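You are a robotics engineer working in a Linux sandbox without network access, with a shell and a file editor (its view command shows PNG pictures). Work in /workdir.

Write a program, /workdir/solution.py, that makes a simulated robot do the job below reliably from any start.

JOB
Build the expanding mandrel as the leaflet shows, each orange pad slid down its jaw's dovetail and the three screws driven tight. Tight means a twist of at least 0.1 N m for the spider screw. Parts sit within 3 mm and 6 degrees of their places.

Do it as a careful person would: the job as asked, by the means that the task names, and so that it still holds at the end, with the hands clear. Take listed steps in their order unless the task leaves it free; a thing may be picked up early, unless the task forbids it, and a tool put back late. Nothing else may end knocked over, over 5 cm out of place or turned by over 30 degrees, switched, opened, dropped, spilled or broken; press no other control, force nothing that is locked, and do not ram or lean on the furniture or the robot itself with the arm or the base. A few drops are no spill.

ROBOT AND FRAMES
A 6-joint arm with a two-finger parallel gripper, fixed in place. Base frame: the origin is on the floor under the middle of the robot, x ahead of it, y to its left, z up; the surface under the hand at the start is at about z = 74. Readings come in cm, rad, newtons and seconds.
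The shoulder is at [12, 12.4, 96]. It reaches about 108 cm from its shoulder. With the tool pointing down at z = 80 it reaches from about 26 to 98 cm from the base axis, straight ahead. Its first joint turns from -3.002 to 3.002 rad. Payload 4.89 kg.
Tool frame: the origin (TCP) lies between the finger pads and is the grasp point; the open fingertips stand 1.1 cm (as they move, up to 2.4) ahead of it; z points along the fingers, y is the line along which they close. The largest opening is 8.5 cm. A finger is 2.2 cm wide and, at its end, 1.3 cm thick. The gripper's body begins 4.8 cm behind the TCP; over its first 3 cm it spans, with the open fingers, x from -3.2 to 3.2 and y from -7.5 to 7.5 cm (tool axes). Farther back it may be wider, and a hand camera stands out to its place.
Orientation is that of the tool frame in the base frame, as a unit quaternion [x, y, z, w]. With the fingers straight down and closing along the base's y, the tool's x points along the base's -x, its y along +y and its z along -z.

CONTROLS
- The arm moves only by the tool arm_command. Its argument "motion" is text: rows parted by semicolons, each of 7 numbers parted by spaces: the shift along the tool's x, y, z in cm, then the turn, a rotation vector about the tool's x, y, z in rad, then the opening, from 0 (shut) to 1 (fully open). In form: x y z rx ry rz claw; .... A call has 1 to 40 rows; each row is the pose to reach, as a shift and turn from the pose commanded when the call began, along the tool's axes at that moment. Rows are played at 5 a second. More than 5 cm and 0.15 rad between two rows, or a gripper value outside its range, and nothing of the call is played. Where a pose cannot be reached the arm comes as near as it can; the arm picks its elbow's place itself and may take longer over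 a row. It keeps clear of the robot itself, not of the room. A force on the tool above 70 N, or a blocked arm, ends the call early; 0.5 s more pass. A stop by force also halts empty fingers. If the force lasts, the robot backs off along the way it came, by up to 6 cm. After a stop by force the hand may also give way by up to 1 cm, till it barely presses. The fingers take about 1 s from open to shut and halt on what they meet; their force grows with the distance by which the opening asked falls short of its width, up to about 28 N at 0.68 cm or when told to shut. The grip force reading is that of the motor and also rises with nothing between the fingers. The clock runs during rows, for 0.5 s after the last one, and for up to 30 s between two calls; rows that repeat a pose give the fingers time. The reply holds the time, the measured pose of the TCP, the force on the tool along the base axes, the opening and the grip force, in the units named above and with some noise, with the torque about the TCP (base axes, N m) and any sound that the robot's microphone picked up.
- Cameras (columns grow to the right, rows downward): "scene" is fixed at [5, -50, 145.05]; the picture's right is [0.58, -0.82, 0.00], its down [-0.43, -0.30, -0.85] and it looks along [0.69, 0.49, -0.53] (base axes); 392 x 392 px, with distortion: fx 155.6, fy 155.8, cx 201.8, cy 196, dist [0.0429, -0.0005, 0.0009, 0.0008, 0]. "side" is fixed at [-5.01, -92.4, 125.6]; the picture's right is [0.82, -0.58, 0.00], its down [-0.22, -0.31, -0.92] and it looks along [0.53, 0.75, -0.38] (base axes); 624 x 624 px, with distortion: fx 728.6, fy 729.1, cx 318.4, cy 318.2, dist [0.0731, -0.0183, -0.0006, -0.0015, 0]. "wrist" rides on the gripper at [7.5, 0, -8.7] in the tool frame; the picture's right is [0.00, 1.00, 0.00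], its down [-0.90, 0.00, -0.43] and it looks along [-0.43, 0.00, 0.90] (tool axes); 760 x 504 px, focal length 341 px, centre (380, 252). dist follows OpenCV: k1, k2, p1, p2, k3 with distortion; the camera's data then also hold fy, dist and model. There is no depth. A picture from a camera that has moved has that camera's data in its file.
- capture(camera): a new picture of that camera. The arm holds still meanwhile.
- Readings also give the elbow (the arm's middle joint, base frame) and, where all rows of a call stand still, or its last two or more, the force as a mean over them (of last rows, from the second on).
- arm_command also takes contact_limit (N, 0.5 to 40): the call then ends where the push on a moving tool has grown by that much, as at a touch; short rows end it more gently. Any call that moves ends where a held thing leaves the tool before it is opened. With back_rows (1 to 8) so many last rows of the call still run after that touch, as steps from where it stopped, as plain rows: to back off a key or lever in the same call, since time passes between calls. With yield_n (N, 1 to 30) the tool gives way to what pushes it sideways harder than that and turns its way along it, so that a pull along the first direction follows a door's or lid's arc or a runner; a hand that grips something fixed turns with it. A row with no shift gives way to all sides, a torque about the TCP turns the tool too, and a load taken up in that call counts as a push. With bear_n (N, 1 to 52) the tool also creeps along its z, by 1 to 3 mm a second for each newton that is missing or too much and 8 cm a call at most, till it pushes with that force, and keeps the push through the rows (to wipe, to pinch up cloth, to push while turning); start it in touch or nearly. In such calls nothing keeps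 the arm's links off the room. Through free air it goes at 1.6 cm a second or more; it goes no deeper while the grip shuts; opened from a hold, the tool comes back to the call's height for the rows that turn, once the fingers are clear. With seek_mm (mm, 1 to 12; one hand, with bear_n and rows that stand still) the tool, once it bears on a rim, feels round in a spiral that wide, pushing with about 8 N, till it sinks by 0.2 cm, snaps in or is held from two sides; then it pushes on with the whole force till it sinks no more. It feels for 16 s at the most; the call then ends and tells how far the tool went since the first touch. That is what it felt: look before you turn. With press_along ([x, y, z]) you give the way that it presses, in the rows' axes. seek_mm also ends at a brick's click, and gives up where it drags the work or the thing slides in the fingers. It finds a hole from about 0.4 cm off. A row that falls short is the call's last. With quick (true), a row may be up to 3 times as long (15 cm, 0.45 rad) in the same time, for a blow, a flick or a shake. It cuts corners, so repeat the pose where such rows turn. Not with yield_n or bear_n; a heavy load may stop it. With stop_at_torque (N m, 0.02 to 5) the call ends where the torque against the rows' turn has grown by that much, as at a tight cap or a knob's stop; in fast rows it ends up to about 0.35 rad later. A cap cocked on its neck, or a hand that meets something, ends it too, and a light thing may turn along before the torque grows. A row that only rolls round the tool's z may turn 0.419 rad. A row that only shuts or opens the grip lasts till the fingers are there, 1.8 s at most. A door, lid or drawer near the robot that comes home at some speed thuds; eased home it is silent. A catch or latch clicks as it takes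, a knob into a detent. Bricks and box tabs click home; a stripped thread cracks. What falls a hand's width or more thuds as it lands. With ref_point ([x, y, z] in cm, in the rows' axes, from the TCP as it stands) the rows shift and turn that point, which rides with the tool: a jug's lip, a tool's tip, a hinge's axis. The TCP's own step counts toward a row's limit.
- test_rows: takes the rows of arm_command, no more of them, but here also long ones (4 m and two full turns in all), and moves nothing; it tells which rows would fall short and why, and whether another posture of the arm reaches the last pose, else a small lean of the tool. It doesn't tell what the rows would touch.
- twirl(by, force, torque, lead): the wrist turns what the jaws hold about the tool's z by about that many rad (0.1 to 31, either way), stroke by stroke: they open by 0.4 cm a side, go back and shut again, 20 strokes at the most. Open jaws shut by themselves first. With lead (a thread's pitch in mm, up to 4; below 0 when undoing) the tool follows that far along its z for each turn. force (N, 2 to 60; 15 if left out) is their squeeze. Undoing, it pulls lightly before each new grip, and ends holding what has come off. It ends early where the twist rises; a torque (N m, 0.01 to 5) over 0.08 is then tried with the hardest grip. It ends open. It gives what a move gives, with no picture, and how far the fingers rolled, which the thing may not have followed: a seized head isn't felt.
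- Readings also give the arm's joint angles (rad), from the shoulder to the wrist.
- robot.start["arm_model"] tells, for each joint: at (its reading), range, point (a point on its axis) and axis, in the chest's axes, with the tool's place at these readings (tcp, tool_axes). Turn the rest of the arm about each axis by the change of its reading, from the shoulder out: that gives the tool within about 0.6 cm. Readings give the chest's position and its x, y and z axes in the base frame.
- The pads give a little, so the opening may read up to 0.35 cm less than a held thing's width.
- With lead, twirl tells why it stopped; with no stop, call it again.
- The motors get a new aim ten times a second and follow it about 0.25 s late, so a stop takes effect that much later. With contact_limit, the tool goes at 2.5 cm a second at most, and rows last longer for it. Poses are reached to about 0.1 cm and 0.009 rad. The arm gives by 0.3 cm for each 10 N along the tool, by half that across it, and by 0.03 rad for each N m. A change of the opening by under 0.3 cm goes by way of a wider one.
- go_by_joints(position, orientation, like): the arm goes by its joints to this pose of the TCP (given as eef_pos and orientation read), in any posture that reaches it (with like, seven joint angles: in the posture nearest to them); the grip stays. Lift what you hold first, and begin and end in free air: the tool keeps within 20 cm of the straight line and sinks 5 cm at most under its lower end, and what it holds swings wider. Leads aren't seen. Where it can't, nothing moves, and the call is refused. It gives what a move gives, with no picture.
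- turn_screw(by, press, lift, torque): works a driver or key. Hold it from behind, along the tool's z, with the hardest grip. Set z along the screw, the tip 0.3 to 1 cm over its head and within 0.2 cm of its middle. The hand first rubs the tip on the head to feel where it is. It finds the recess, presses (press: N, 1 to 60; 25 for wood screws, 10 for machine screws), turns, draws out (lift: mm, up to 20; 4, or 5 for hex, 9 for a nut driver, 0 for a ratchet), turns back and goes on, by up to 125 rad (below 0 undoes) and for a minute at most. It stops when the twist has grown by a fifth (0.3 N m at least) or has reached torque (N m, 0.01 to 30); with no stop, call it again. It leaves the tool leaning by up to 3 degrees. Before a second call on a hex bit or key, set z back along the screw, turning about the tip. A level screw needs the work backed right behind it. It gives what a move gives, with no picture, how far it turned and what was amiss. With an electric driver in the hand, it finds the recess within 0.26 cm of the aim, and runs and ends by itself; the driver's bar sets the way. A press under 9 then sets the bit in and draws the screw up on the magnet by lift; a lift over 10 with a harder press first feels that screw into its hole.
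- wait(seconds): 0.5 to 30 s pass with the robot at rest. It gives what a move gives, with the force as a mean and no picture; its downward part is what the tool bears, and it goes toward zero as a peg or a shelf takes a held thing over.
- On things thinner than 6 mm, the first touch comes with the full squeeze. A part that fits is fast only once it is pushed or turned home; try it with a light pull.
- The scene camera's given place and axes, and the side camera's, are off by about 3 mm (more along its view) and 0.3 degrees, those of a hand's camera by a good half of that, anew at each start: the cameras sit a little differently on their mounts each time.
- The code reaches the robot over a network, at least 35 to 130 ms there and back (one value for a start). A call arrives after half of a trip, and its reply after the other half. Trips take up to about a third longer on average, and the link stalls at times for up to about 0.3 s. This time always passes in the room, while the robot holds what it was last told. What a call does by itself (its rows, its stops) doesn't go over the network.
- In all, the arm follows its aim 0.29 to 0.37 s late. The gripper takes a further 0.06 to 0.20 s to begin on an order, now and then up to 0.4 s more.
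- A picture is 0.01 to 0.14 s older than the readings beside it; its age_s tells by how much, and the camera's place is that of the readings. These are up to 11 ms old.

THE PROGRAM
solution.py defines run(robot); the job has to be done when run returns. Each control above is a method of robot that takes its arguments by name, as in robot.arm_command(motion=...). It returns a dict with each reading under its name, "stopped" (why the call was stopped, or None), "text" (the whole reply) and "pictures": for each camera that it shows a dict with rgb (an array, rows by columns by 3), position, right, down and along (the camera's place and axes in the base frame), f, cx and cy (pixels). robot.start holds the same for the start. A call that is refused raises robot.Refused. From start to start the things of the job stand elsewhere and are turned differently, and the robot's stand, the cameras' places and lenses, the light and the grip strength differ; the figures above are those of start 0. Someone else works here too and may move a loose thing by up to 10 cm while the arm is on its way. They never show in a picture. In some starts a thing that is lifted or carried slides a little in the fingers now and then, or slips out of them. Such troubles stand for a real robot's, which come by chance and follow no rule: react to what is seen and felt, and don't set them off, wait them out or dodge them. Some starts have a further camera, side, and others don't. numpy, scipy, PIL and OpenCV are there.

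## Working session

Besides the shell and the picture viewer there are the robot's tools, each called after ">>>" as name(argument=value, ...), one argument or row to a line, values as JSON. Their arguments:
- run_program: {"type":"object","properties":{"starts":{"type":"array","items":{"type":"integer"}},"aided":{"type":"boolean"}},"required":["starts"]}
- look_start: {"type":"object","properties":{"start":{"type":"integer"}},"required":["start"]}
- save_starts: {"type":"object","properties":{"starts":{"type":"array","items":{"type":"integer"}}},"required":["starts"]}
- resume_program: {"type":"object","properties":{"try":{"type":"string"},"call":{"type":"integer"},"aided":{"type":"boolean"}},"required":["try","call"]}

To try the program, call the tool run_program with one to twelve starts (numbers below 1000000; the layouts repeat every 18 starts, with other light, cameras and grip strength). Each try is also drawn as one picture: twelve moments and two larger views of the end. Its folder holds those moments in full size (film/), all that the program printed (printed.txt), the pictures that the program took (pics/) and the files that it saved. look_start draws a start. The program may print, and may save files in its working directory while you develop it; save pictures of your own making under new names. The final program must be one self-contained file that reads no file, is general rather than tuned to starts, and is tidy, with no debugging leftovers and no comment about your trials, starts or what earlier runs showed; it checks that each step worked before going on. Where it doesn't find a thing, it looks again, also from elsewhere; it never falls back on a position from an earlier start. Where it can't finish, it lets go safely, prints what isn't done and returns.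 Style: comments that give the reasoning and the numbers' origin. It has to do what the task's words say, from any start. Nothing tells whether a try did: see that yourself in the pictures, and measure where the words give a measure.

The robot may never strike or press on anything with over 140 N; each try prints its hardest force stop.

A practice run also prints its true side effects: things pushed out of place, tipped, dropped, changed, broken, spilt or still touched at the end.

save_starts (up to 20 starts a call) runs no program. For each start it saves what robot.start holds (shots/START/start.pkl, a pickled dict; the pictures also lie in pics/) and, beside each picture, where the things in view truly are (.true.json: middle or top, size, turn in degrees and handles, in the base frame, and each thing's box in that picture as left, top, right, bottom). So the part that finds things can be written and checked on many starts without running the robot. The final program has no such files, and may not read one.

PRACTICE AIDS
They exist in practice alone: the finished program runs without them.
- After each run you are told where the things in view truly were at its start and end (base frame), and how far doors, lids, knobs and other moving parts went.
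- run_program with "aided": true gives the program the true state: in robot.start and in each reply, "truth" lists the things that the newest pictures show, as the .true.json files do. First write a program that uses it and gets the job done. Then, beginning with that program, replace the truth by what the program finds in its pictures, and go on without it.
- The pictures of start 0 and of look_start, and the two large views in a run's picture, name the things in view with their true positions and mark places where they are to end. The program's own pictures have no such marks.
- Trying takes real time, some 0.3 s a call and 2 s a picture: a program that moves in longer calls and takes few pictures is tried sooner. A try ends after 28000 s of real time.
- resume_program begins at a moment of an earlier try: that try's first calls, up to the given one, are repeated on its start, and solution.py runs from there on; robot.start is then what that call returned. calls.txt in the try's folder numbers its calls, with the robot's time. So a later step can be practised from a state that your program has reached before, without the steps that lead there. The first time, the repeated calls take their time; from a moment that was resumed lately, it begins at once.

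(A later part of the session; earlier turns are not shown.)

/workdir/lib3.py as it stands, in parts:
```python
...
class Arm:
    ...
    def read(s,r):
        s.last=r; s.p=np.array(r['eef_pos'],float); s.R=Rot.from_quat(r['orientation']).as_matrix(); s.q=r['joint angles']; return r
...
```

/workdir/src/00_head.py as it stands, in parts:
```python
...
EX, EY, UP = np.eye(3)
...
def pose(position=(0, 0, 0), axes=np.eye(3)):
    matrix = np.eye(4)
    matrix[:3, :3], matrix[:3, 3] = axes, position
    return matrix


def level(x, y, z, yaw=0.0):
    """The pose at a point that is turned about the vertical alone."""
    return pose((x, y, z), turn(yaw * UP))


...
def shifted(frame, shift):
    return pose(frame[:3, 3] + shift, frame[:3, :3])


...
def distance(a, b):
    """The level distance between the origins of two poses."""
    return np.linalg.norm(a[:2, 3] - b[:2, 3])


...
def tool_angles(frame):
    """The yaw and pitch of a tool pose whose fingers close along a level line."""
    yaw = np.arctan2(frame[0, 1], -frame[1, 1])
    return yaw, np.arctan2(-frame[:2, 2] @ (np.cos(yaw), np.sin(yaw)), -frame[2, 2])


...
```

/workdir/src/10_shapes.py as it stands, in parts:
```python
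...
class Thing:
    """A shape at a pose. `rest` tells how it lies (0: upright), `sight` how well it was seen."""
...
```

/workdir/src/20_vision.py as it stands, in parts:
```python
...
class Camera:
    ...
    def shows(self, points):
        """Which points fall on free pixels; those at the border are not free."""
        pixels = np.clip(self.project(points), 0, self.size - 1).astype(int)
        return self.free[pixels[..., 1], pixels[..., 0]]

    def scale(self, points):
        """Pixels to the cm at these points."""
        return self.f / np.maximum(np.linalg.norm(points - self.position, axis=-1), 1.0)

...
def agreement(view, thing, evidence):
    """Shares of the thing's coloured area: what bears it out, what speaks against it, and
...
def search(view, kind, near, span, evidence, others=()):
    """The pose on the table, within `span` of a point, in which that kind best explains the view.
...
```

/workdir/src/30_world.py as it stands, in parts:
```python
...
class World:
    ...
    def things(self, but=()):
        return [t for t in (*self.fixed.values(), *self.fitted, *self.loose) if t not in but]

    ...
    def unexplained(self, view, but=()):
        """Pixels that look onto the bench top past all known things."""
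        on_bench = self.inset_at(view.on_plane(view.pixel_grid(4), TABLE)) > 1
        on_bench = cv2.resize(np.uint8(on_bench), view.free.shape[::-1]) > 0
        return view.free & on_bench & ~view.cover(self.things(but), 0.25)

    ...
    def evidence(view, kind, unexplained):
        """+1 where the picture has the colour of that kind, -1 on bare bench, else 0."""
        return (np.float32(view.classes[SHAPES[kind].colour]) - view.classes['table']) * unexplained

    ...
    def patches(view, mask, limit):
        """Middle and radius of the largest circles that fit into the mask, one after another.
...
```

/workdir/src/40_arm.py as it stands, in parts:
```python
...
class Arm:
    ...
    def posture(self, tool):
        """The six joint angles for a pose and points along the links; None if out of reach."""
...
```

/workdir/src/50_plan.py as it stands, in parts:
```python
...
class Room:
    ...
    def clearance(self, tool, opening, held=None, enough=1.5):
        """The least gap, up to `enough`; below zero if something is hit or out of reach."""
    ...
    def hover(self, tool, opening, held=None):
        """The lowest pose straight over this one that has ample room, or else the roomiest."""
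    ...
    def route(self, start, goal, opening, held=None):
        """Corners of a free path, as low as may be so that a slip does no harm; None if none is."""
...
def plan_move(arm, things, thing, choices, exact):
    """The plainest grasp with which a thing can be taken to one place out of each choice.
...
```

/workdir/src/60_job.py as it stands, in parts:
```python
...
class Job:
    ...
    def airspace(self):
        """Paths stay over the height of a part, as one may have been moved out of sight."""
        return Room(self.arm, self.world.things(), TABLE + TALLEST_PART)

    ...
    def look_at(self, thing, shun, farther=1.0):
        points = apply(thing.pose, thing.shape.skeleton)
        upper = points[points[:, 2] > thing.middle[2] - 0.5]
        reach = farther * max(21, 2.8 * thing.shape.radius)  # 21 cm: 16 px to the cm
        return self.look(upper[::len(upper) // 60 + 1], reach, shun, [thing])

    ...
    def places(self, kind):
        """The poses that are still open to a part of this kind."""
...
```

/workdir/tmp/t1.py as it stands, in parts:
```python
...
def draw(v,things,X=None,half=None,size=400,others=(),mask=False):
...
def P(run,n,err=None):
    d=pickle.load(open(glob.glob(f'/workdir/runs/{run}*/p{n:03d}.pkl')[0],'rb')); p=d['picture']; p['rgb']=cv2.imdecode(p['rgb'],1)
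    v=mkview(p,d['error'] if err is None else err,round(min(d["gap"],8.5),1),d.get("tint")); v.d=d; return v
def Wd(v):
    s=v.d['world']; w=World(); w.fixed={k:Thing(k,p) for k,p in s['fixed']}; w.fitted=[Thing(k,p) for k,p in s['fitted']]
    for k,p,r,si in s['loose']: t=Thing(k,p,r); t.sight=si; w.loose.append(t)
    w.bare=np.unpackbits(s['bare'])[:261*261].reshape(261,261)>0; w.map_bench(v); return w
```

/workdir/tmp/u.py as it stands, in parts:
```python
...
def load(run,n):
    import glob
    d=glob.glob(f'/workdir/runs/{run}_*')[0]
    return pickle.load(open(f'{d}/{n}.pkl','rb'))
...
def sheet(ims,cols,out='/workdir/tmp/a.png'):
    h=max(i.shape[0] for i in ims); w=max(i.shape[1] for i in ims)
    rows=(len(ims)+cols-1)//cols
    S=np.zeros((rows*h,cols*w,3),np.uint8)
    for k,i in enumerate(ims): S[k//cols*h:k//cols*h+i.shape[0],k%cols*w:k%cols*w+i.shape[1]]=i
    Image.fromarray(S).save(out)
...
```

```bash
cd /workdir; for n in 0 1 9 12; do echo == $n; grep -E 'left the tool|= False|Trace|end cpu|fixtures|heard|set_down =' runs/021_start$n/log.txt | cut -c1-170 | head -24; done; grep -E 'inhand|drove' runs/021_start0/log.txt | cut -c1-170
```

```text
== 0
   39  fixtures [-0.06  0.11  0.22  1.   -0.2  -0.03] <base [ 48.79 -15.45  74.  ] y180.0 r0 s0> <holder [ 63.98 -36.21  74.  ] y0.5 r0 s5> <driver [ 63.98 -36.21  74.5 ]
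  386  < try_part = False
  426   < set_down = <jaw [ 59. -54.  74.] y120.0 r0 s0>
  426  < try_part = False
  863    < is_in_place <screw [41.13  1.01 74.  ] y-9.9 r0 s11> = False
  863   < take Plan(screw cost0.0 open2.4 pitch0.0) = False
  863  < try_part = False
  947   < examine <screw [ 63.44 -19.97  74.27] y-46.3 r1 s0> = False
  947  < try_part = False
  953  < try_part = False
  959  < try_part = False
 1015   < is_in_place <driver [ 63.75 -36.44  74.5 ] y-0.6 r0 s0> = False
 1015  < take Plan(driver cost0.0 open5.5 pitch0.0) = False
 1149  end cpu 136 [-0.06  0.11  0.22  1.   -0.2  -0.03] <base [ 48.79 -15.45  74.  ] y180.0 r0 s0> <holder [ 63.8  -36.45  74.  ] y-0.0 r0 s5> <leaflet [ 82.65 -14.71  7
== 1
   40  fixtures [ 0.01 -0.19  0.   -1.22 -3.7  -1.66] <base [60.44 18.83 74.  ] y-135.0 r0 s0> <holder [86.17 14.89 74.  ] y45.2 r0 s5> <driver [86.17 14.89 74.5 ] y45.2 
  309  < try_part = False
  456   < set_down = <jaw [74. 41. 74.] y-120.0 r0 s0>
  456  < try_part = False
  970   < examine <screw [86.87 23.   74.  ] y1.9 r0 s0> = False
  970  < try_part = False
  974  < try_part = False
  990   < examine <screw [21.57 68.39 74.27] y-98.6 r1 s0> = False
  990  < try_part = False
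 1059   < take Plan(screw cost0.5 open2.4 pitch-0.2) = False
 1059  < try_part = False
 1088   < examine <screw [94.49 32.56 74.27] y179.7 r1 s0> = False
 1088  < try_part = False
 1090   < take Plan(screw cost0.5 open2.4 pitch-0.2) = False
 1090  < try_part = False
 1101   < take Plan(screw cost0.5 open2.4 pitch-0.2) = False
 1101  < try_part = False
 1113   < take Plan(screw cost0.5 open2.4 pitch-0.2) = False
 1113  < try_part = False
 1123   < take Plan(screw cost0.5 open2.4 pitch-0.2) = False
 1123  < try_part = False
 1146   < examine <screw [94.67 32.4  74.27] y178.2 r1 s0> = False
 1146  < try_part = False
 1148   < take Plan(screw cost0.5 open2.4 pitch-0.2) = False
== 9
   35  fixtures [ 0.06 -0.1  -0.05 -0.78  0.98  2.81] <base [65.37 23.77 74.  ] y-135.0 r0 s0> <holder [91.23 19.53 74.  ] y45.2 r0 s4> <driver [91.23 19.53 74.5 ] y45.2 
  183  < try_part = False
  394   < set_down = <jaw [82. 13. 74.] y-30.0 r0 s0>
  394  < try_part = False
  396  < try_part = False
  482   < set_down = <jaw [83.  8. 74.] y60.0 r0 s0>
  482  < try_part = False
  712   < insert [56.71 21.51 77.4 ] = False
  730   < set_down = <pad [76.  4. 74.] y180.0 r0 s0>
  730  < try_part = False
 1178   < is_in_place <driver [90.91 19.48 74.5 ] y45.8 r0 s0> = False
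 1178  < take Plan(driver cost0.3 open5.5 pitch-0.1) = False
 1311  end cpu 121 [ 0.06 -0.1  -0.05 -0.78  0.98  2.81] <base [65.37 23.77 74.  ] y-135.0 r0 s0> <holder [90.92 19.51 74.  ] y44.9 r0 s4> <leaflet [89.7  47.87 74.  ] y4
== 12
   30  fixtures [ 0.04  0.09 -0.12  1.45  0.44  2.29] <base [55.38 13.64 74.  ] y-135.1 r0 s0> <holder [80.94  9.36 74.  ] y45.2 r0 s5> <driver [80.94  9.36 74.5 ] y45.2 
  586   < insert [61.63  7.32 77.4 ] = False
  601   < set_down = <pad [ 77. -17.  74.] y-60.0 r0 s0>
  601  < try_part = False
  676    stop [33.11 26.22 83.8 ] goal [33.05 26.29 83.82] [-0.3, 0.2, -0.1] gap 0.0 stopped in row 9: the held thing left the tool; the commanded pose is now the measure
 1009    stop [55.74  0.14 81.81] goal [55.67  0.06 83.68] [-0.4, -0.2, 0.4] gap 0.0 stopped in row 8: the held thing left the tool; the commanded pose is now the measure
 1212   < is_in_place <driver [80.77  9.4  74.5 ] y44.7 r0 s0> = False
 1212  < take Plan(driver cost0.0 open5.5 pitch0.0) = False
 1364  end cpu 128 [ 0.04  0.09 -0.12  1.45  0.44  2.29] <base [55.38 13.64 74.  ] y-135.1 r0 s0> <holder [80.82  9.42 74.  ] y45.0 r0 s5> <leaflet [79.09 37.51 74.  ] y4
 1036  inhand [ 0.13 -0.05 19.58] held [ 0.03  0.   19.42] [-0.    0.89 -0.  ]
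 1043  inhand [ 0.02 -0.12 19.54] held [ 0.03  0.   19.42] [ 0.    0.39 -0.  ]
 1057   drove [ 41.8  -15.53 102.49] [0.2, -0.3, -2.8] [-0.09, -0.06, -0.03] stopped in row 27: the torque grew by the amount asked; the commanded pose is now the measure
 1060  inhand [ 0.29 -0.09 19.57] held [ 0.03  0.   19.42] [-0.    1.88 -0.  ]
 1080   drove [ 52.35 -21.59 102.37] [0.0, 0.9, -2.8] [0.03, -0.03, 0.0] stopped in row 26: the torque grew by the amount asked; the commanded pose is now the measured on
 1084  inhand [ 0.21 -0.05 19.46] held [ 0.03  0.   19.42] [-0.    1.17 -0.  ]
 1104   drove [ 52.49  -9.42 102.42] [0.2, -0.3, -2.4] [-0.03, -0.05, 0.03] stopped in row 28: the torque grew by the amount asked; the commanded pose is now the measured
 1108  inhand [ 0.23 -0.08 19.49] held [ 0.03  0.   19.42] [-0.   1.6 -0. ]
```

View /workdir/runs/021_start0/film.png

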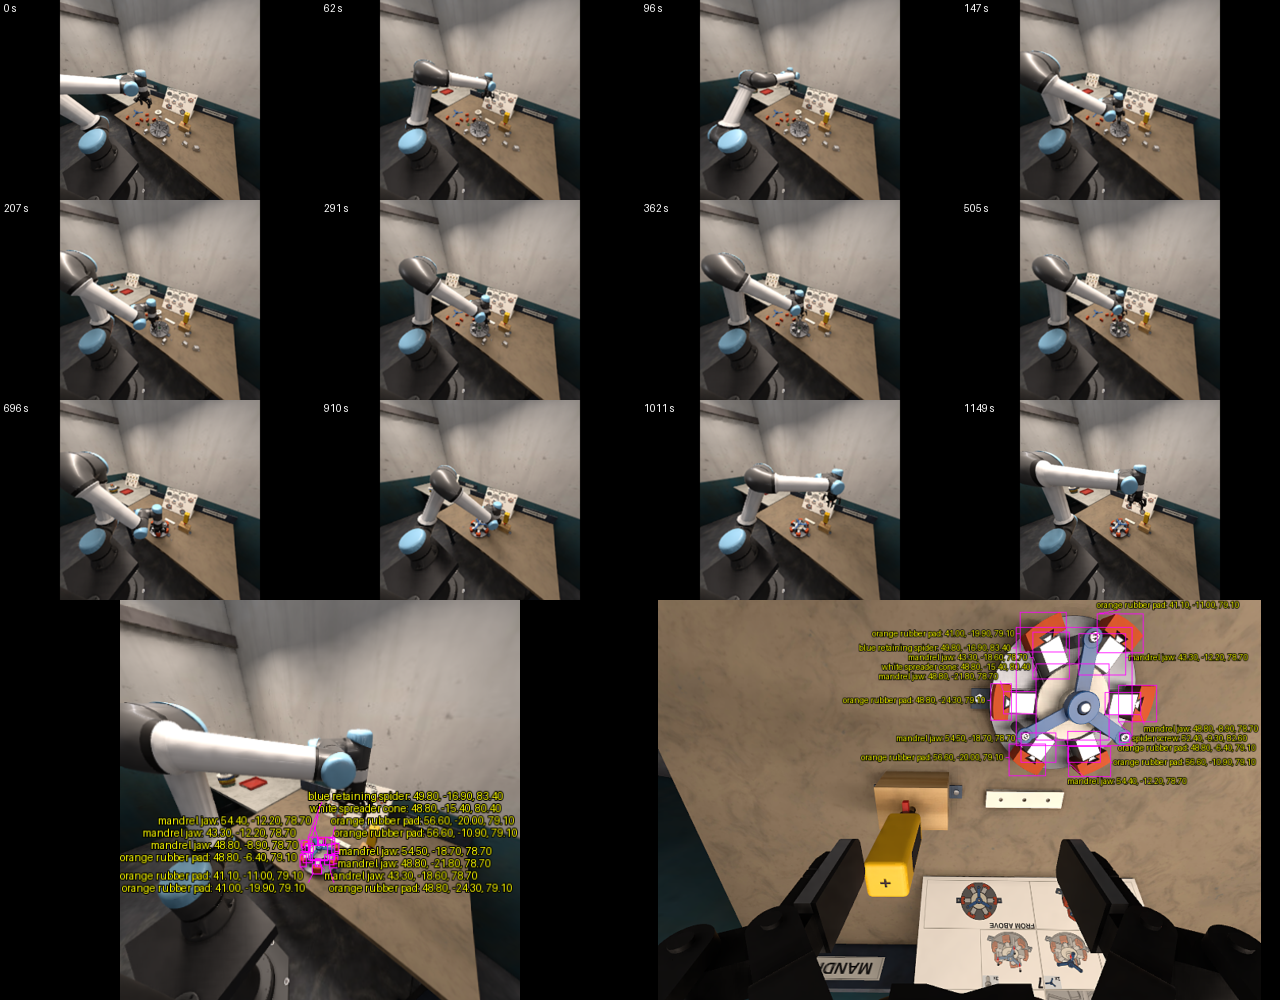

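```bash
cd /workdir; grep -E 'confirm <|insert' runs/021_start12/log.txt | grep -v '< confirm' | head -16 | cut -c1-150; awk '$1>=555 && $1<=640' runs/021_start12/log.txt | cut -c1-170 | grep -v -E 'see|pic' | head -40
```

```text
  101   < insert [55.38 13.64 77.4 ] = True
  108    fit confirm <spring [55.32 13.57 76.6 ] y-11.5 r0 s0> moved [-0.05 -0.07  0.  ] 3.5deg sup 0.84
  144   < insert [61.59 15.3  76.6 ] = True
  151    fit confirm <jaw [61.5 15.2 76.6] y15.0 r0 s0> moved [-0.09 -0.1   0.  ] 0.1deg sup 0.73
  196   < insert [57.05 19.85 76.6 ] = True
  203    fit confirm <jaw [57.05 19.75 76.6 ] y74.9 r0 s0> moved [-0.  -0.1  0. ] 0.1deg sup 0.70
  243   < insert [49.16 11.99 76.6 ] = True
  249    fit confirm <jaw [49.19 11.95 76.6 ] y-165.3 r0 s0> moved [ 0.03 -0.03  0.  ] 0.2deg sup 0.95
  281   < insert [50.83 18.19 76.6 ] = True
  287    fit confirm <jaw [50.73 18.14 76.6 ] y134.9 r0 s0> moved [-0.11 -0.06  0.  ] 0.0deg sup 0.98
  347   < insert [53.71  7.43 76.6 ] = True
  354    fit confirm <jaw [53.74  7.44 76.6 ] y-104.7 r0 s0> moved [0.03 0.01 0.  ] 0.4deg sup 0.94
  398   < insert [59.92  9.09 76.6 ] = True
  405    fit confirm <jaw [59.83  9.11 76.6 ] y-44.8 r0 s0> moved [-0.09  0.02  0.  ] 0.2deg sup 0.64
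  455   < insert [53.09  4.98 77.4 ] = True
  463    fit confirm <pad [52.94  5.01 77.4 ] y-104.2 r0 s0> moved [-0.16  0.03  0.  ] 0.5deg sup 0.96
  561    stop [61.73  7.29 81.63] goal [61.73  7.22 80.87] [-0.1, -0.2, 0.8] gap 4.21 stopped in row 17: the 
  564    stop [61.45  7.47 81.91] goal [61.39  7.56 81.93] [-0.1, 0.2, -0.9] gap 4.21 stopped in row 5: the  
  572    stop [61.47  7.5  81.64] goal [61.39  7.56 80.87] [1.0, 0.8, 0.7] gap 4.21 stopped in row 18: the 
  582    stop [61.65  7.5  81.62] goal [61.7   7.53 80.87] [1.2, 0.0, 1.6] gap 4.21 stopped in row 17: the 
  586    stop [61.43  7.33 81.98] goal [61.41  7.25 83.47] [-0.6, 0.0, -0.4] gap 4.21 stopped in row 4: the  
  586   < insert [61.63  7.32 77.4 ] = False
  586   > set_down
  597    stop [ 76.89 -16.94  79.01] goal [ 76.95 -16.91  77.27] [-0.6, -0.1, 0.0] gap 4.21 stopped in row 5: the  
  601   < set_down = <pad [ 77. -17.  74.] y-60.0 r0 s0>
  601  < try_part = False
  601  > try_part pad
  610   < examine <pad [42.22 45.8  74.  ] y25.2 r0 s15> = True
  610   plan <pad [42.22 45.8  74.  ] y25.2 r0 s15> Plan(pad cost0.1 open5.5 pitch0.0) 0.0s
  614     fit is_in_place <pad [42.15 45.82 74.  ] y25.3 r0 s0> moved [-0.08  0.01  0.  ] 0.2deg sup 0.83
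  614    < is_in_place <pad [42.22 45.8  74.  ] y25.2 r0 s15> = True
  624   < take Plan(pad cost0.1 open5.5 pitch0.0) = True
```

```bash
cd /workdir; awk '$1>=535 && $1<=600' runs/021_start12/log.txt | cut -c1-200 | head -22; cat > tmp/t12.py <<'E'
exec(open('t1.py').read())
import re
def pics(run,t0,t1): return [int(l.split()[2]) for l in open(glob.glob(f'/workdir/runs/{run}*/log.txt')[0]) if ' pic ' in l and t0<=float(l.split()[0])<=t1]
E
cd tmp; python3 - <<'E'
exec(open('t12.py').read())
for n in pics('021_start12',400,660):
    d=pickle.load(open(f'/workdir/runs/021_start12/p{n:03d}.pkl','rb'))
    print(n,[(np.round(t['centre'],2),t['yaw'],t['tilt']) for t in d['truth'] if 'jaw' in t['name'] and t['centre'][0]>58 and t['centre'][1]<11],end=' ')
E
grep -n -B1 -A3 '^ *[0-9]* *57[0-9]\.' ../runs/021_start12/calls.txt | head -20
```

```text
  540    stop [61.63  7.42 81.63] goal [61.63  7.46 80.87] [0.1, -0.1, 1.2] gap 4.21 stopped in row 17: the 
  550    stop [61.53  7.36 81.63] goal [61.49  7.32 80.87] [0.3, 1.0, 0.7] gap 4.21 stopped in row 16: the 
  561    stop [61.73  7.29 81.63] goal [61.73  7.22 80.87] [-0.1, -0.2, 0.8] gap 4.21 stopped in row 17: the 
  564    stop [61.45  7.47 81.91] goal [61.39  7.56 81.93] [-0.1, 0.2, -0.9] gap 4.21 stopped in row 5: the  
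  572    stop [61.47  7.5  81.64] goal [61.39  7.56 80.87] [1.0, 0.8, 0.7] gap 4.21 stopped in row 18: the 
  582    stop [61.65  7.5  81.62] goal [61.7   7.53 80.87] [1.2, 0.0, 1.6] gap 4.21 stopped in row 17: the 
  586    stop [61.43  7.33 81.98] goal [61.41  7.25 83.47] [-0.6, 0.0, -0.4] gap 4.21 stopped in row 4: the  
  586   < insert [61.63  7.32 77.4 ] = False
  586   > set_down
  597    stop [ 76.89 -16.94  79.01] goal [ 76.95 -16.91  77.27] [-0.6, -0.1, 0.0] gap 4.21 stopped in row 5: the  
31 [(array([59.9,  9.1, 78.7]), -45.0, 0)] 32 [(array([59.9,  9.1, 78.7]), -45.0, 0)] 33 [(array([59.9,  9.1, 78.7]), -45.0, 0)] 34 [(array([59.9,  9.1, 78.7]), -45.0, 0)] 35 [(array([59.9,  9.1, 78.7]), -45.0, 0)] 36 [(array([59.9,  9.1, 78.7]), -45.0, 0)] 37 [(array([59.9,  9.1, 78.7]), -45.0, 0)] 38 [(array([ 75.7, -14.8,  76.1]), -61.0, 0)] 39 [(array([ 75.7, -14.8,  76.1]), -61.0, 0)] 40 [(array([ 75.7, -14.8,  76.1]), -61.0, 0)] 41 [(array([ 75.7, -14.8,  76.1]), -61.0, 0)] 264-264 567.7 s arm_command
265:265 571.8 s arm_command
266:266 572.9 s arm_command
267:267 574.4 s arm_command
268:268 578.5 s arm_command
269-269 582.5 s arm_command
270-270 583.6 s arm_command
271-271 585.1 s arm_command
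```

```bash
cd /workdir; awk '$1>=670 && $1<=730' runs/021_start9/log.txt | grep stop| cut -c1-100 | sed -n '1,3p;$p'; grep -E 'fixtures|leaflet' runs/021_start4/log.txt | head -2 | cut -c1-330; grep -E 'spring' runs/021_start4/log.txt | head -3 | cut -c1-150;  cat runs/021_start7/log.txt | head -4| cut -c1-100; cd tmp; python3 - <<'E'
exec(open('t12.py').read())
ims=[]
v=P('021_start4',pics('021_start4',20,45)[-1]); print(v.d['tint']); 
for n in pics('021_start4',20,700)[:40]:
    v=P('021_start4',n); X=np.array([50.7,29.1,75])
    if v.shows(X) and v.scale(X)>8 and len(ims)<4:
        a=draw(v,[],X,4,200); v.rgb=v.classes['green'][...,None]*np.ones(3)*255; ims+=[a,draw(v,[],X,4,200)]
v=P('021_start7',1); print(v.d['tint']); a=cv2.resize(v.rgb.astype('u1'),(400,265)); b=cv2.resize(np.dstack([v.classes[k] for k in('table','grey','wood')]).astype('u1')*255,(400,265))
sheet([np.hstack(ims),np.hstack([a,b])],1)
E
```

```text
  679    stop [56.69 21.57 84.05] goal [56.8  21.53 83.4 ] [0.7, -0.5, -1.8] gap 4.18 stopped in row
  683    stop [56.6  21.56 84.3 ] goal [56.68 21.5  83.4 ] [0.3, -0.7, 0.5] gap 4.18 stopped in row 
  688    stop [56.83 21.55 83.96] goal [56.91 21.56 83.4 ] [1.3, -0.2, 0.5] gap 4.18 stopped in row 
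  725    stop [75.91  3.98 77.81] goal [76.09  4.   77.2 ] [-0.2, 0.2, 0.1] gap 4.18 stopped in row 
   13  fit add_leaflet <leaflet [91.92 35.85 74.  ] y44.5 r0 s0> moved [-0.33  0.1   0.  ] 0.5deg sup 0.32
   35  fixtures [-0.08  0.26  0.42  1.9   3.49 -0.75] <base [60.43 18.76 74.  ] y-135.0 r0 s0> <holder [86.19 13.94 74.  ] y44.5 r0 s4> <driver [86.19 13.94 74.5 ] y44.5 r0 s0> <leaflet [91.92 35.85 74.  ] y44.5 r0 s0> <wall [91.92 35.85 74.  ] y44.5 r0 s0>
  280  > try_part spring
  332    see 0.8s +<spring [50.71 29.19 74.  ] y1.0 r0 s6>
  350   < examine <spring [50.71 29.19 74.  ] y1.0 r0 s0> = False
    3  pic 1 [ 57.11  20.45 118.  ] [-2.76 -0.1 ]
    6  pic 2 [ 41.2   42.59 118.13] [-2.26 -0.1 ]
    9  pic 3 [ 49.41  52.54 117.87] [-2.26 -0.1 ]
   12  pic 4 [ 69.32  25.33 117.98] [-2.76 -0.1 ]
0.19307184
0.3661294
```

View /workdir/tmp/a.png

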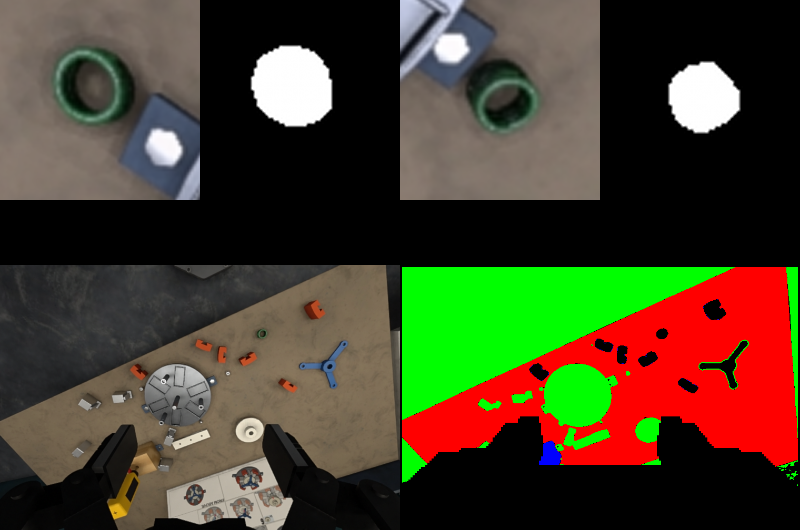

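```bash
cd /workdir; awk '$1>=645 && $1<=713' runs/021_start9/log.txt | grep -E 'stop|plan|fit'| cut -c1-100 ; cd tmp; python3 - <<'E'
exec(open('t12.py').read())
k=0
for n in pics('021_start4',20,360):
    v=P('021_start4',n); X=np.array([50.7,29.1,75])
    if v.shows(X) and v.scale(X)>8 and k<5 and v.d['world']['fixed']:
        w=Wd(v); w.loose=[t for t in w.loose if t.kind!='spring']; un=w.unexplained(v); ev=w.evidence(v,'spring',un); t,s=search(v,'spring',X,1.3,ev,w.things()); k+=1
        print(n,v.scale(X).round(1),t and t.pose[:3,3],t and t.rest,round(s,2),t and np.round(agreement(v,t,ev),2),[round(r,2) for m,r in w.patches(v,v.classes['green']&un,2)])
E
awk '$1>=955 && $1<=1060' ../runs/021_start1/log.txt | grep -E 'see.*screw|examine|plan|stop|take' | cut -c1-210
```

```text
  645     fit is_in_place <pad [41.69 39.69 74.  ] y1.1 r0 s0> moved [-0.04  0.01  0.  ] 0.0deg sup 
  679    stop [56.69 21.57 84.05] goal [56.8  21.53 83.4 ] [0.7, -0.5, -1.8] gap 4.18 stopped in row
  683    stop [56.6  21.56 84.3 ] goal [56.68 21.5  83.4 ] [0.3, -0.7, 0.5] gap 4.18 stopped in row 
  688    stop [56.83 21.55 83.96] goal [56.91 21.56 83.4 ] [1.3, -0.2, 0.5] gap 4.18 stopped in row 
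  692    stop [56.72 21.49 83.92] goal [56.82 21.43 83.4 ] [1.1, 0.5, -0.9] gap 4.18 stopped in row 
  696    stop [56.66 21.69 84.09] goal [56.77 21.63 83.4 ] [0.2, 0.0, -0.9] gap 4.18 stopped in row 
  699    stop [56.49 21.52 84.49] goal [56.57 21.47 83.4 ] [0.8, -0.8, 0.3] gap 4.18 stopped in row 
  704    stop [56.97 21.63 84.6 ] goal [57.03 21.59 83.4 ] [0.5, 0.4, -0.2] gap 4.18 stopped in row 
  708    stop [56.7  21.33 84.47] goal [56.85 21.34 83.4 ] [-0.4, -0.7, 0.4] gap 4.18 stopped in row
  712    stop [56.66 21.69 84.5 ] goal [56.75 21.72 83.4 ] [1.1, 0.0, -0.1] gap 4.18 stopped in row 
6 9.0 None None 0.0 None []
8 8.1 [50.593 29.073 74.   ] 0 0.86 [0.84 0.02 0.  ] [np.float64(1.28)]
18 14.9 [50.756 29.119 74.   ] 0 0.81 [0.49 0.01 0.  ] [np.float64(0.66), np.float64(0.32)]
21 9.2 [50.684 29.3   74.   ] 0 0.67 [0.32 0.06 0.  ] [np.float64(0.69), np.float64(0.39)]
38 9.5 [50.765 29.057 74.   ] 0 0.9 [0.32 0.   0.  ] [np.float64(0.57)]
  970   < examine <screw [86.87 23.   74.  ] y1.9 r0 s0> = False
  974   < examine <screw [59.41 29.43 74.  ] y27.3 r0 s10> = True
  974   plan <screw [59.41 29.43 74.  ] y27.3 r0 s10> None 11.4s
  990    see 0.4s -<screw [21.57 68.39 74.27] y-98.6 r1 s0> -<screw [25.34 72.19 74.27] y93.1 r1 s4>
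  990   < examine <screw [21.57 68.39 74.27] y-98.6 r1 s0> = False
  995   < examine <screw [59.3  29.57 74.  ] y-6.9 r0 s9> = True
  995   plan <screw [59.3  29.57 74.  ] y-6.9 r0 s9> Plan(screw cost1.0 open2.4 pitch-0.2) 9.4s
 1022   < take Plan(screw cost1.0 open2.4 pitch-0.2) = True
 1041    stop [67.34 18.05 85.8 ] goal [67.34 17.99 85.38] [0.9, -0.6, -0.2] gap 1.1 stopped in row 15: the 
 1052    see 0.2s +<screw [87.01 22.95 74.  ] y0.4 r0 s9>
 1059    see 5.4s +<screw [94.49 32.56 74.27] y179.7 r1 s9>
 1059   < examine <screw [86.89 23.06 74.  ] y1.6 r0 s12> = True
 1059   plan <screw [86.89 23.06 74.  ] y1.6 r0 s12> Plan(screw cost0.5 open2.4 pitch-0.2) 0.4s
 1059   < take Plan(screw cost0.5 open2.4 pitch-0.2) = False
```

```bash
cd /workdir; grep -E 'fit .*driver' runs/021_start0/log.txt | head -4| cut -c1-130; cat >> tmp/t12.py <<'E'
class FakeRobot:
    start=pickle.load(open('/workdir/shots/0/start.pkl','rb'))
def J(v):
    j=Job(FakeRobot); j.world=Wd(v); j.arm.aim=j.arm.tool=v.d['tool']; j.arm.gap=j.arm.opening=v.d['gap']; return j
E
cd tmp; python3 - <<'E'
exec(open('t12.py').read())
n=pics('021_start1',1059,1092)[-1]; v=P('021_start1',n); j=J(v); w=j.world
t=min(w.loose,key=lambda t:np.linalg.norm(t.pose[:2,3]-(86.9,23))); p=plan_move(j.arm,w.things(),t,[j.places('screw')],True)
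g=p.grasp; print(g.tool[:3,3],tool_angles(g.tool)); j.arm.opening=g.opening; h=j.hover(g.tool); R=j.airspace()
print(h[:3,3],[(round(R.clearance(shifted(g.tool,z*UP),g.opening),2),j.arm.posture(shifted(g.tool,z*UP)) is not None) for z in range(0,26,2)],R.route(j.arm.aim,h,g.opening),j.arm.aim[:3,3],tool_angles(j.arm.aim))
ims=[draw(v,w.things(),mask=True)]
for n in pics('021_start1',955,971)[:3]:
    v=P('021_start1',n); ims.append(draw(v,Wd(v).things(),(86.9,23,75),5,168))
sheet([np.hstack([ims[0],np.vstack(ims[1:])])],1)
E
```

```text
 1004   fit measure_driver <holder [ 63.83 -36.44  74.  ] y0.0 r0 s5> moved [-0.16 -0.22  0.  ] 0.5deg sup 0.87
 1011   fit measure_driver <holder [ 63.75 -36.44  74.  ] y-0.1 r0 s5> moved [-0.08 -0.    0.  ] 0.1deg sup 0.79
 1013   fit measure_driver <driver [ 63.57 -36.4   74.5 ] y-0.6 r0 s0> moved [-0.18  0.03  0.  ] 0.5deg sup 0.75
 1015    fit is_in_place <driver [ 63.49 -36.47  74.5 ] y0.7 r0 s0> moved [-0.26 -0.03  0.  ] 1.2deg sup 0.63Traceback (most recent call last):
  File "<stdin>", line 3, in <module>
  File "sol", line 1195, in plan_move
  File "sol", line 1060, in grasps
KeyError: 'strip'
```

View /workdir/tmp/a.png

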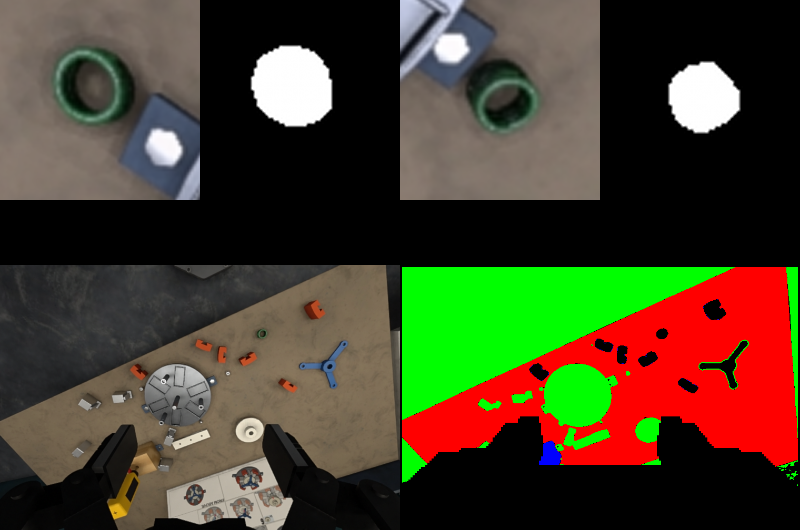

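```bash
cd /workdir/tmp; python3 - <<'E'
exec(open('t12.py').read())
n=pics('021_start1',1059,1092)[-1]; v=P('021_start1',n); j=J(v); w=j.world
t=Thing('screw',level(86.89,23.06,74)); w.loose=[x for x in w.loose if distance(x.pose,t.pose)>1]+[t]; p=plan_move(j.arm,w.things(),t,[j.places('screw')],True)
g=p.grasp; print(g.tool[:3,3],tool_angles(g.tool)); j.arm.opening=g.opening; h=j.hover(g.tool); R=j.airspace()
print(h[:3,3],[float(round(R.clearance(shifted(g.tool,z*UP),g.opening),2)) for z in range(0,30,2)],R.route(j.arm.aim,h,g.opening),j.arm.aim[:3,3],tool_angles(j.arm.aim))
ims=[draw(v,w.things(),mask=True)]
for n in pics('021_start1',950,971)[-3:]:
    v=P('021_start1',n); ims.append(draw(v,Wd(v).things(),(86.9,23,75),5,168))
sheet([np.hstack([ims[0],np.vstack(ims[1:])])],1)
E
```

```text
[87.289 23.167 77.638] (np.float64(-2.879793265790644), np.float64(-0.2))
[87.289 23.167 82.138] [-2.73, -0.73, 1.27, 1.5, 1.5, 1.5, 1.5, 1.5, -1.0, -1.0, -1.0, -1.0, -1.0, -1.0, -1.0] [array([[ -0.966,  -0.258,   0.001,  74.67 ],
       [ -0.258,   0.966,   0.   ,   2.56 ],
       [ -0.001,   0.   ,  -1.   , 101.   ],
       [  0.   ,   0.   ,   0.   ,   1.   ]]), array([[ -0.947,  -0.259,  -0.192,  83.442],
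       [ -0.254,   0.966,  -0.051,  22.071],
       [  0.199,   0.   ,  -0.98 , 101.   ],
       [  0.   ,   0.   ,   0.   ,   1.   ]]), array([[-0.947, -0.259, -0.192, 87.289],
       [-0.254,  0.966, -0.051, 23.167],
       [ 0.199,  0.   , -0.98 , 82.138],
       [ 0.   ,  0.   ,  0.   ,  1.   ]])] [74.67  2.56 89.59] (np.float64(-2.8807199548939515), np.float64(0.0005205365557414709))Traceback (most recent call last):
  File "<stdin>", line 9, in <module>
    return _nx.concatenate(arrs, 0, dtype=dtype, casting=casting)
           ~~~~~~~~~~~~~~~^^^^^^^^^^^^^^^^^^^^^^^^^^^^^^^^^^^^^^^
ValueError: need at least one array to concatenate
```

View /workdir/tmp/a.png

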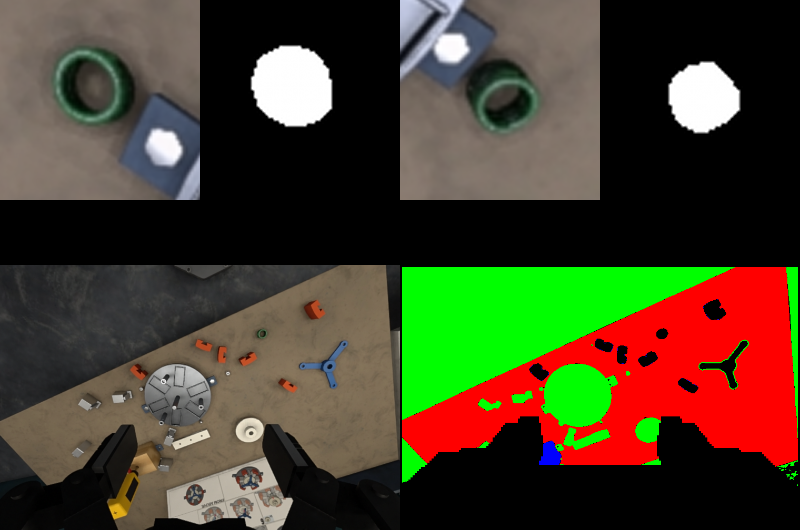

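```bash
cd /workdir/tmp; python3 - <<'E'
exec(open('t12.py').read())
for t0,t1 in ((900,955),(1050,1059)):
    n=pics('021_start1',t0,t1)[-1]; v=P('021_start1',n); j=J(v); w=j.world
    t=Thing('screw',level(86.89,23.06,74)); w.loose=[x for x in w.loose if distance(x.pose,t.pose)>1]+[t]; p=plan_move(j.arm,w.things(),t,[j.places('screw')],True)
    g=p.grasp; j.arm.opening=g.opening; h=j.hover(g.tool); R=j.airspace()
    print(n,j.arm.aim[:3,3],np.array(tool_angles(j.arm.aim)),R.clearance(j.arm.aim,g.opening),h[:3,3],np.array(tool_angles(h)),R.route(j.arm.aim,h,g.opening) is not None,[(x.kind,x.pose[:2,3].round(0).tolist()) for x in w.loose])
    calls=[]
    j.withdraw=lambda:None; j.go=lambda goal:(calls.append((goal[:3,3].round(0).tolist(),np.round(tool_angles(goal),1).tolist(),R.route(j.arm.aim,goal,j.arm.gap) is not None)),len(calls)>3)[1]; j.picture=lambda:None
    j.look_at(t,[]); print(calls)
E
grep -B3 -A1 'examine <screw \[86.87' ../runs/021_start1/log.txt | cut -c1-150
```

```text
59 [29.41 50.25 81.29] [2.624 0.001] 1.0839241095832932 [87.248 22.853 82.138] [ 2.618 -0.2  ] True [('strip', [69.0, 23.0]), ('screw', [55.0, -0.0]), ('screw', [67.0, 12.0]), ('screw', [75.0, 2.0]), ('spider', [29.0, 50.0]), ('jaw', [76.0, -15.0]), ('screw', [87.0, 23.0])]
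[([88.0, 23.0, 87.0], [2.6, -0.0], True), ([87.0, 22.0, 87.0], [2.1, 0.0], True), ([88.0, 23.0, 87.0], [-3.1, 0.0], True), ([87.0, 22.0, 87.0], [1.6, 0.0], True)]
67 [71.87  3.21 86.18] [2.938 0.346] 1.5 [87.289 22.953 82.138] [ 2.88 -0.2 ] True [('strip', [69.0, 23.0]), ('screw', [75.0, 2.0]), ('jaw', [76.0, -15.0]), ('screw', [87.0, 23.0])]
[([88.0, 23.0, 87.0], [2.9, -0.0], True), ([88.0, 23.0, 87.0], [2.4, -0.0], True), ([88.0, 23.0, 87.0], [-2.8, -0.0], True), ([87.0, 22.0, 87.0], [1.9, -0.0], True)]
  964    see 0.1s
  970    pic 70 [83.99 23.82 86.01] [2.8  0.35]
  970    see 0.3s
  970   < examine <screw [86.87 23.   74.  ] y1.9 r0 s0> = False
  970  < try_part = False
```

```bash
cd /workdir/tmp; sed -i "s#runs/{run}\*/#runs/{run}/#" t1.py t12.py; python3 - <<'E'
exec(open('t12.py').read())
n=pics('021_start1',1050,1059)[-1]; v=P('021_start1',n); j=J(v); w=j.world
t=Thing('screw',level(86.89,23.06,74)); w.loose=[x for x in w.loose if distance(x.pose,t.pose)>1]+[t]; p=plan_move(j.arm,w.things(),t,[j.places('screw')],True)
g=p.grasp; j.arm.opening=g.opening; h=j.hover(g.tool); R=j.airspace()
print(n,j.arm.aim[:3,3],np.array(tool_angles(j.arm.aim)),R.clearance(j.arm.aim,g.opening),h[:3,3],np.array(tool_angles(h)),R.route(j.arm.aim,h,g.opening) is not None,[float(round(R.clearance(shifted(g.tool,z*UP),g.opening),2)) for z in range(0,30,2)])
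ims=[draw(v,w.things(),mask=True)]
for n in pics('021_start1',950,971)[-3:]:
    v=P('021_start1',n); ims.append(draw(v,Wd(v).things(),(86.9,23,75),5,168))
sheet([np.hstack([ims[0],np.vstack(ims[1:])])],1)
E
```

```text
77 [84.6  24.68 86.08] [2.479 0.352] 1.5 [87.248 23.267 87.388] [-2.618 -0.2  ] False [-2.73, -0.73, 1.05, 0.94, 1.12, 1.15, 1.18, 1.04, -1.0, -1.0, -1.0, -1.0, -1.0, -1.0, -1.0]
```

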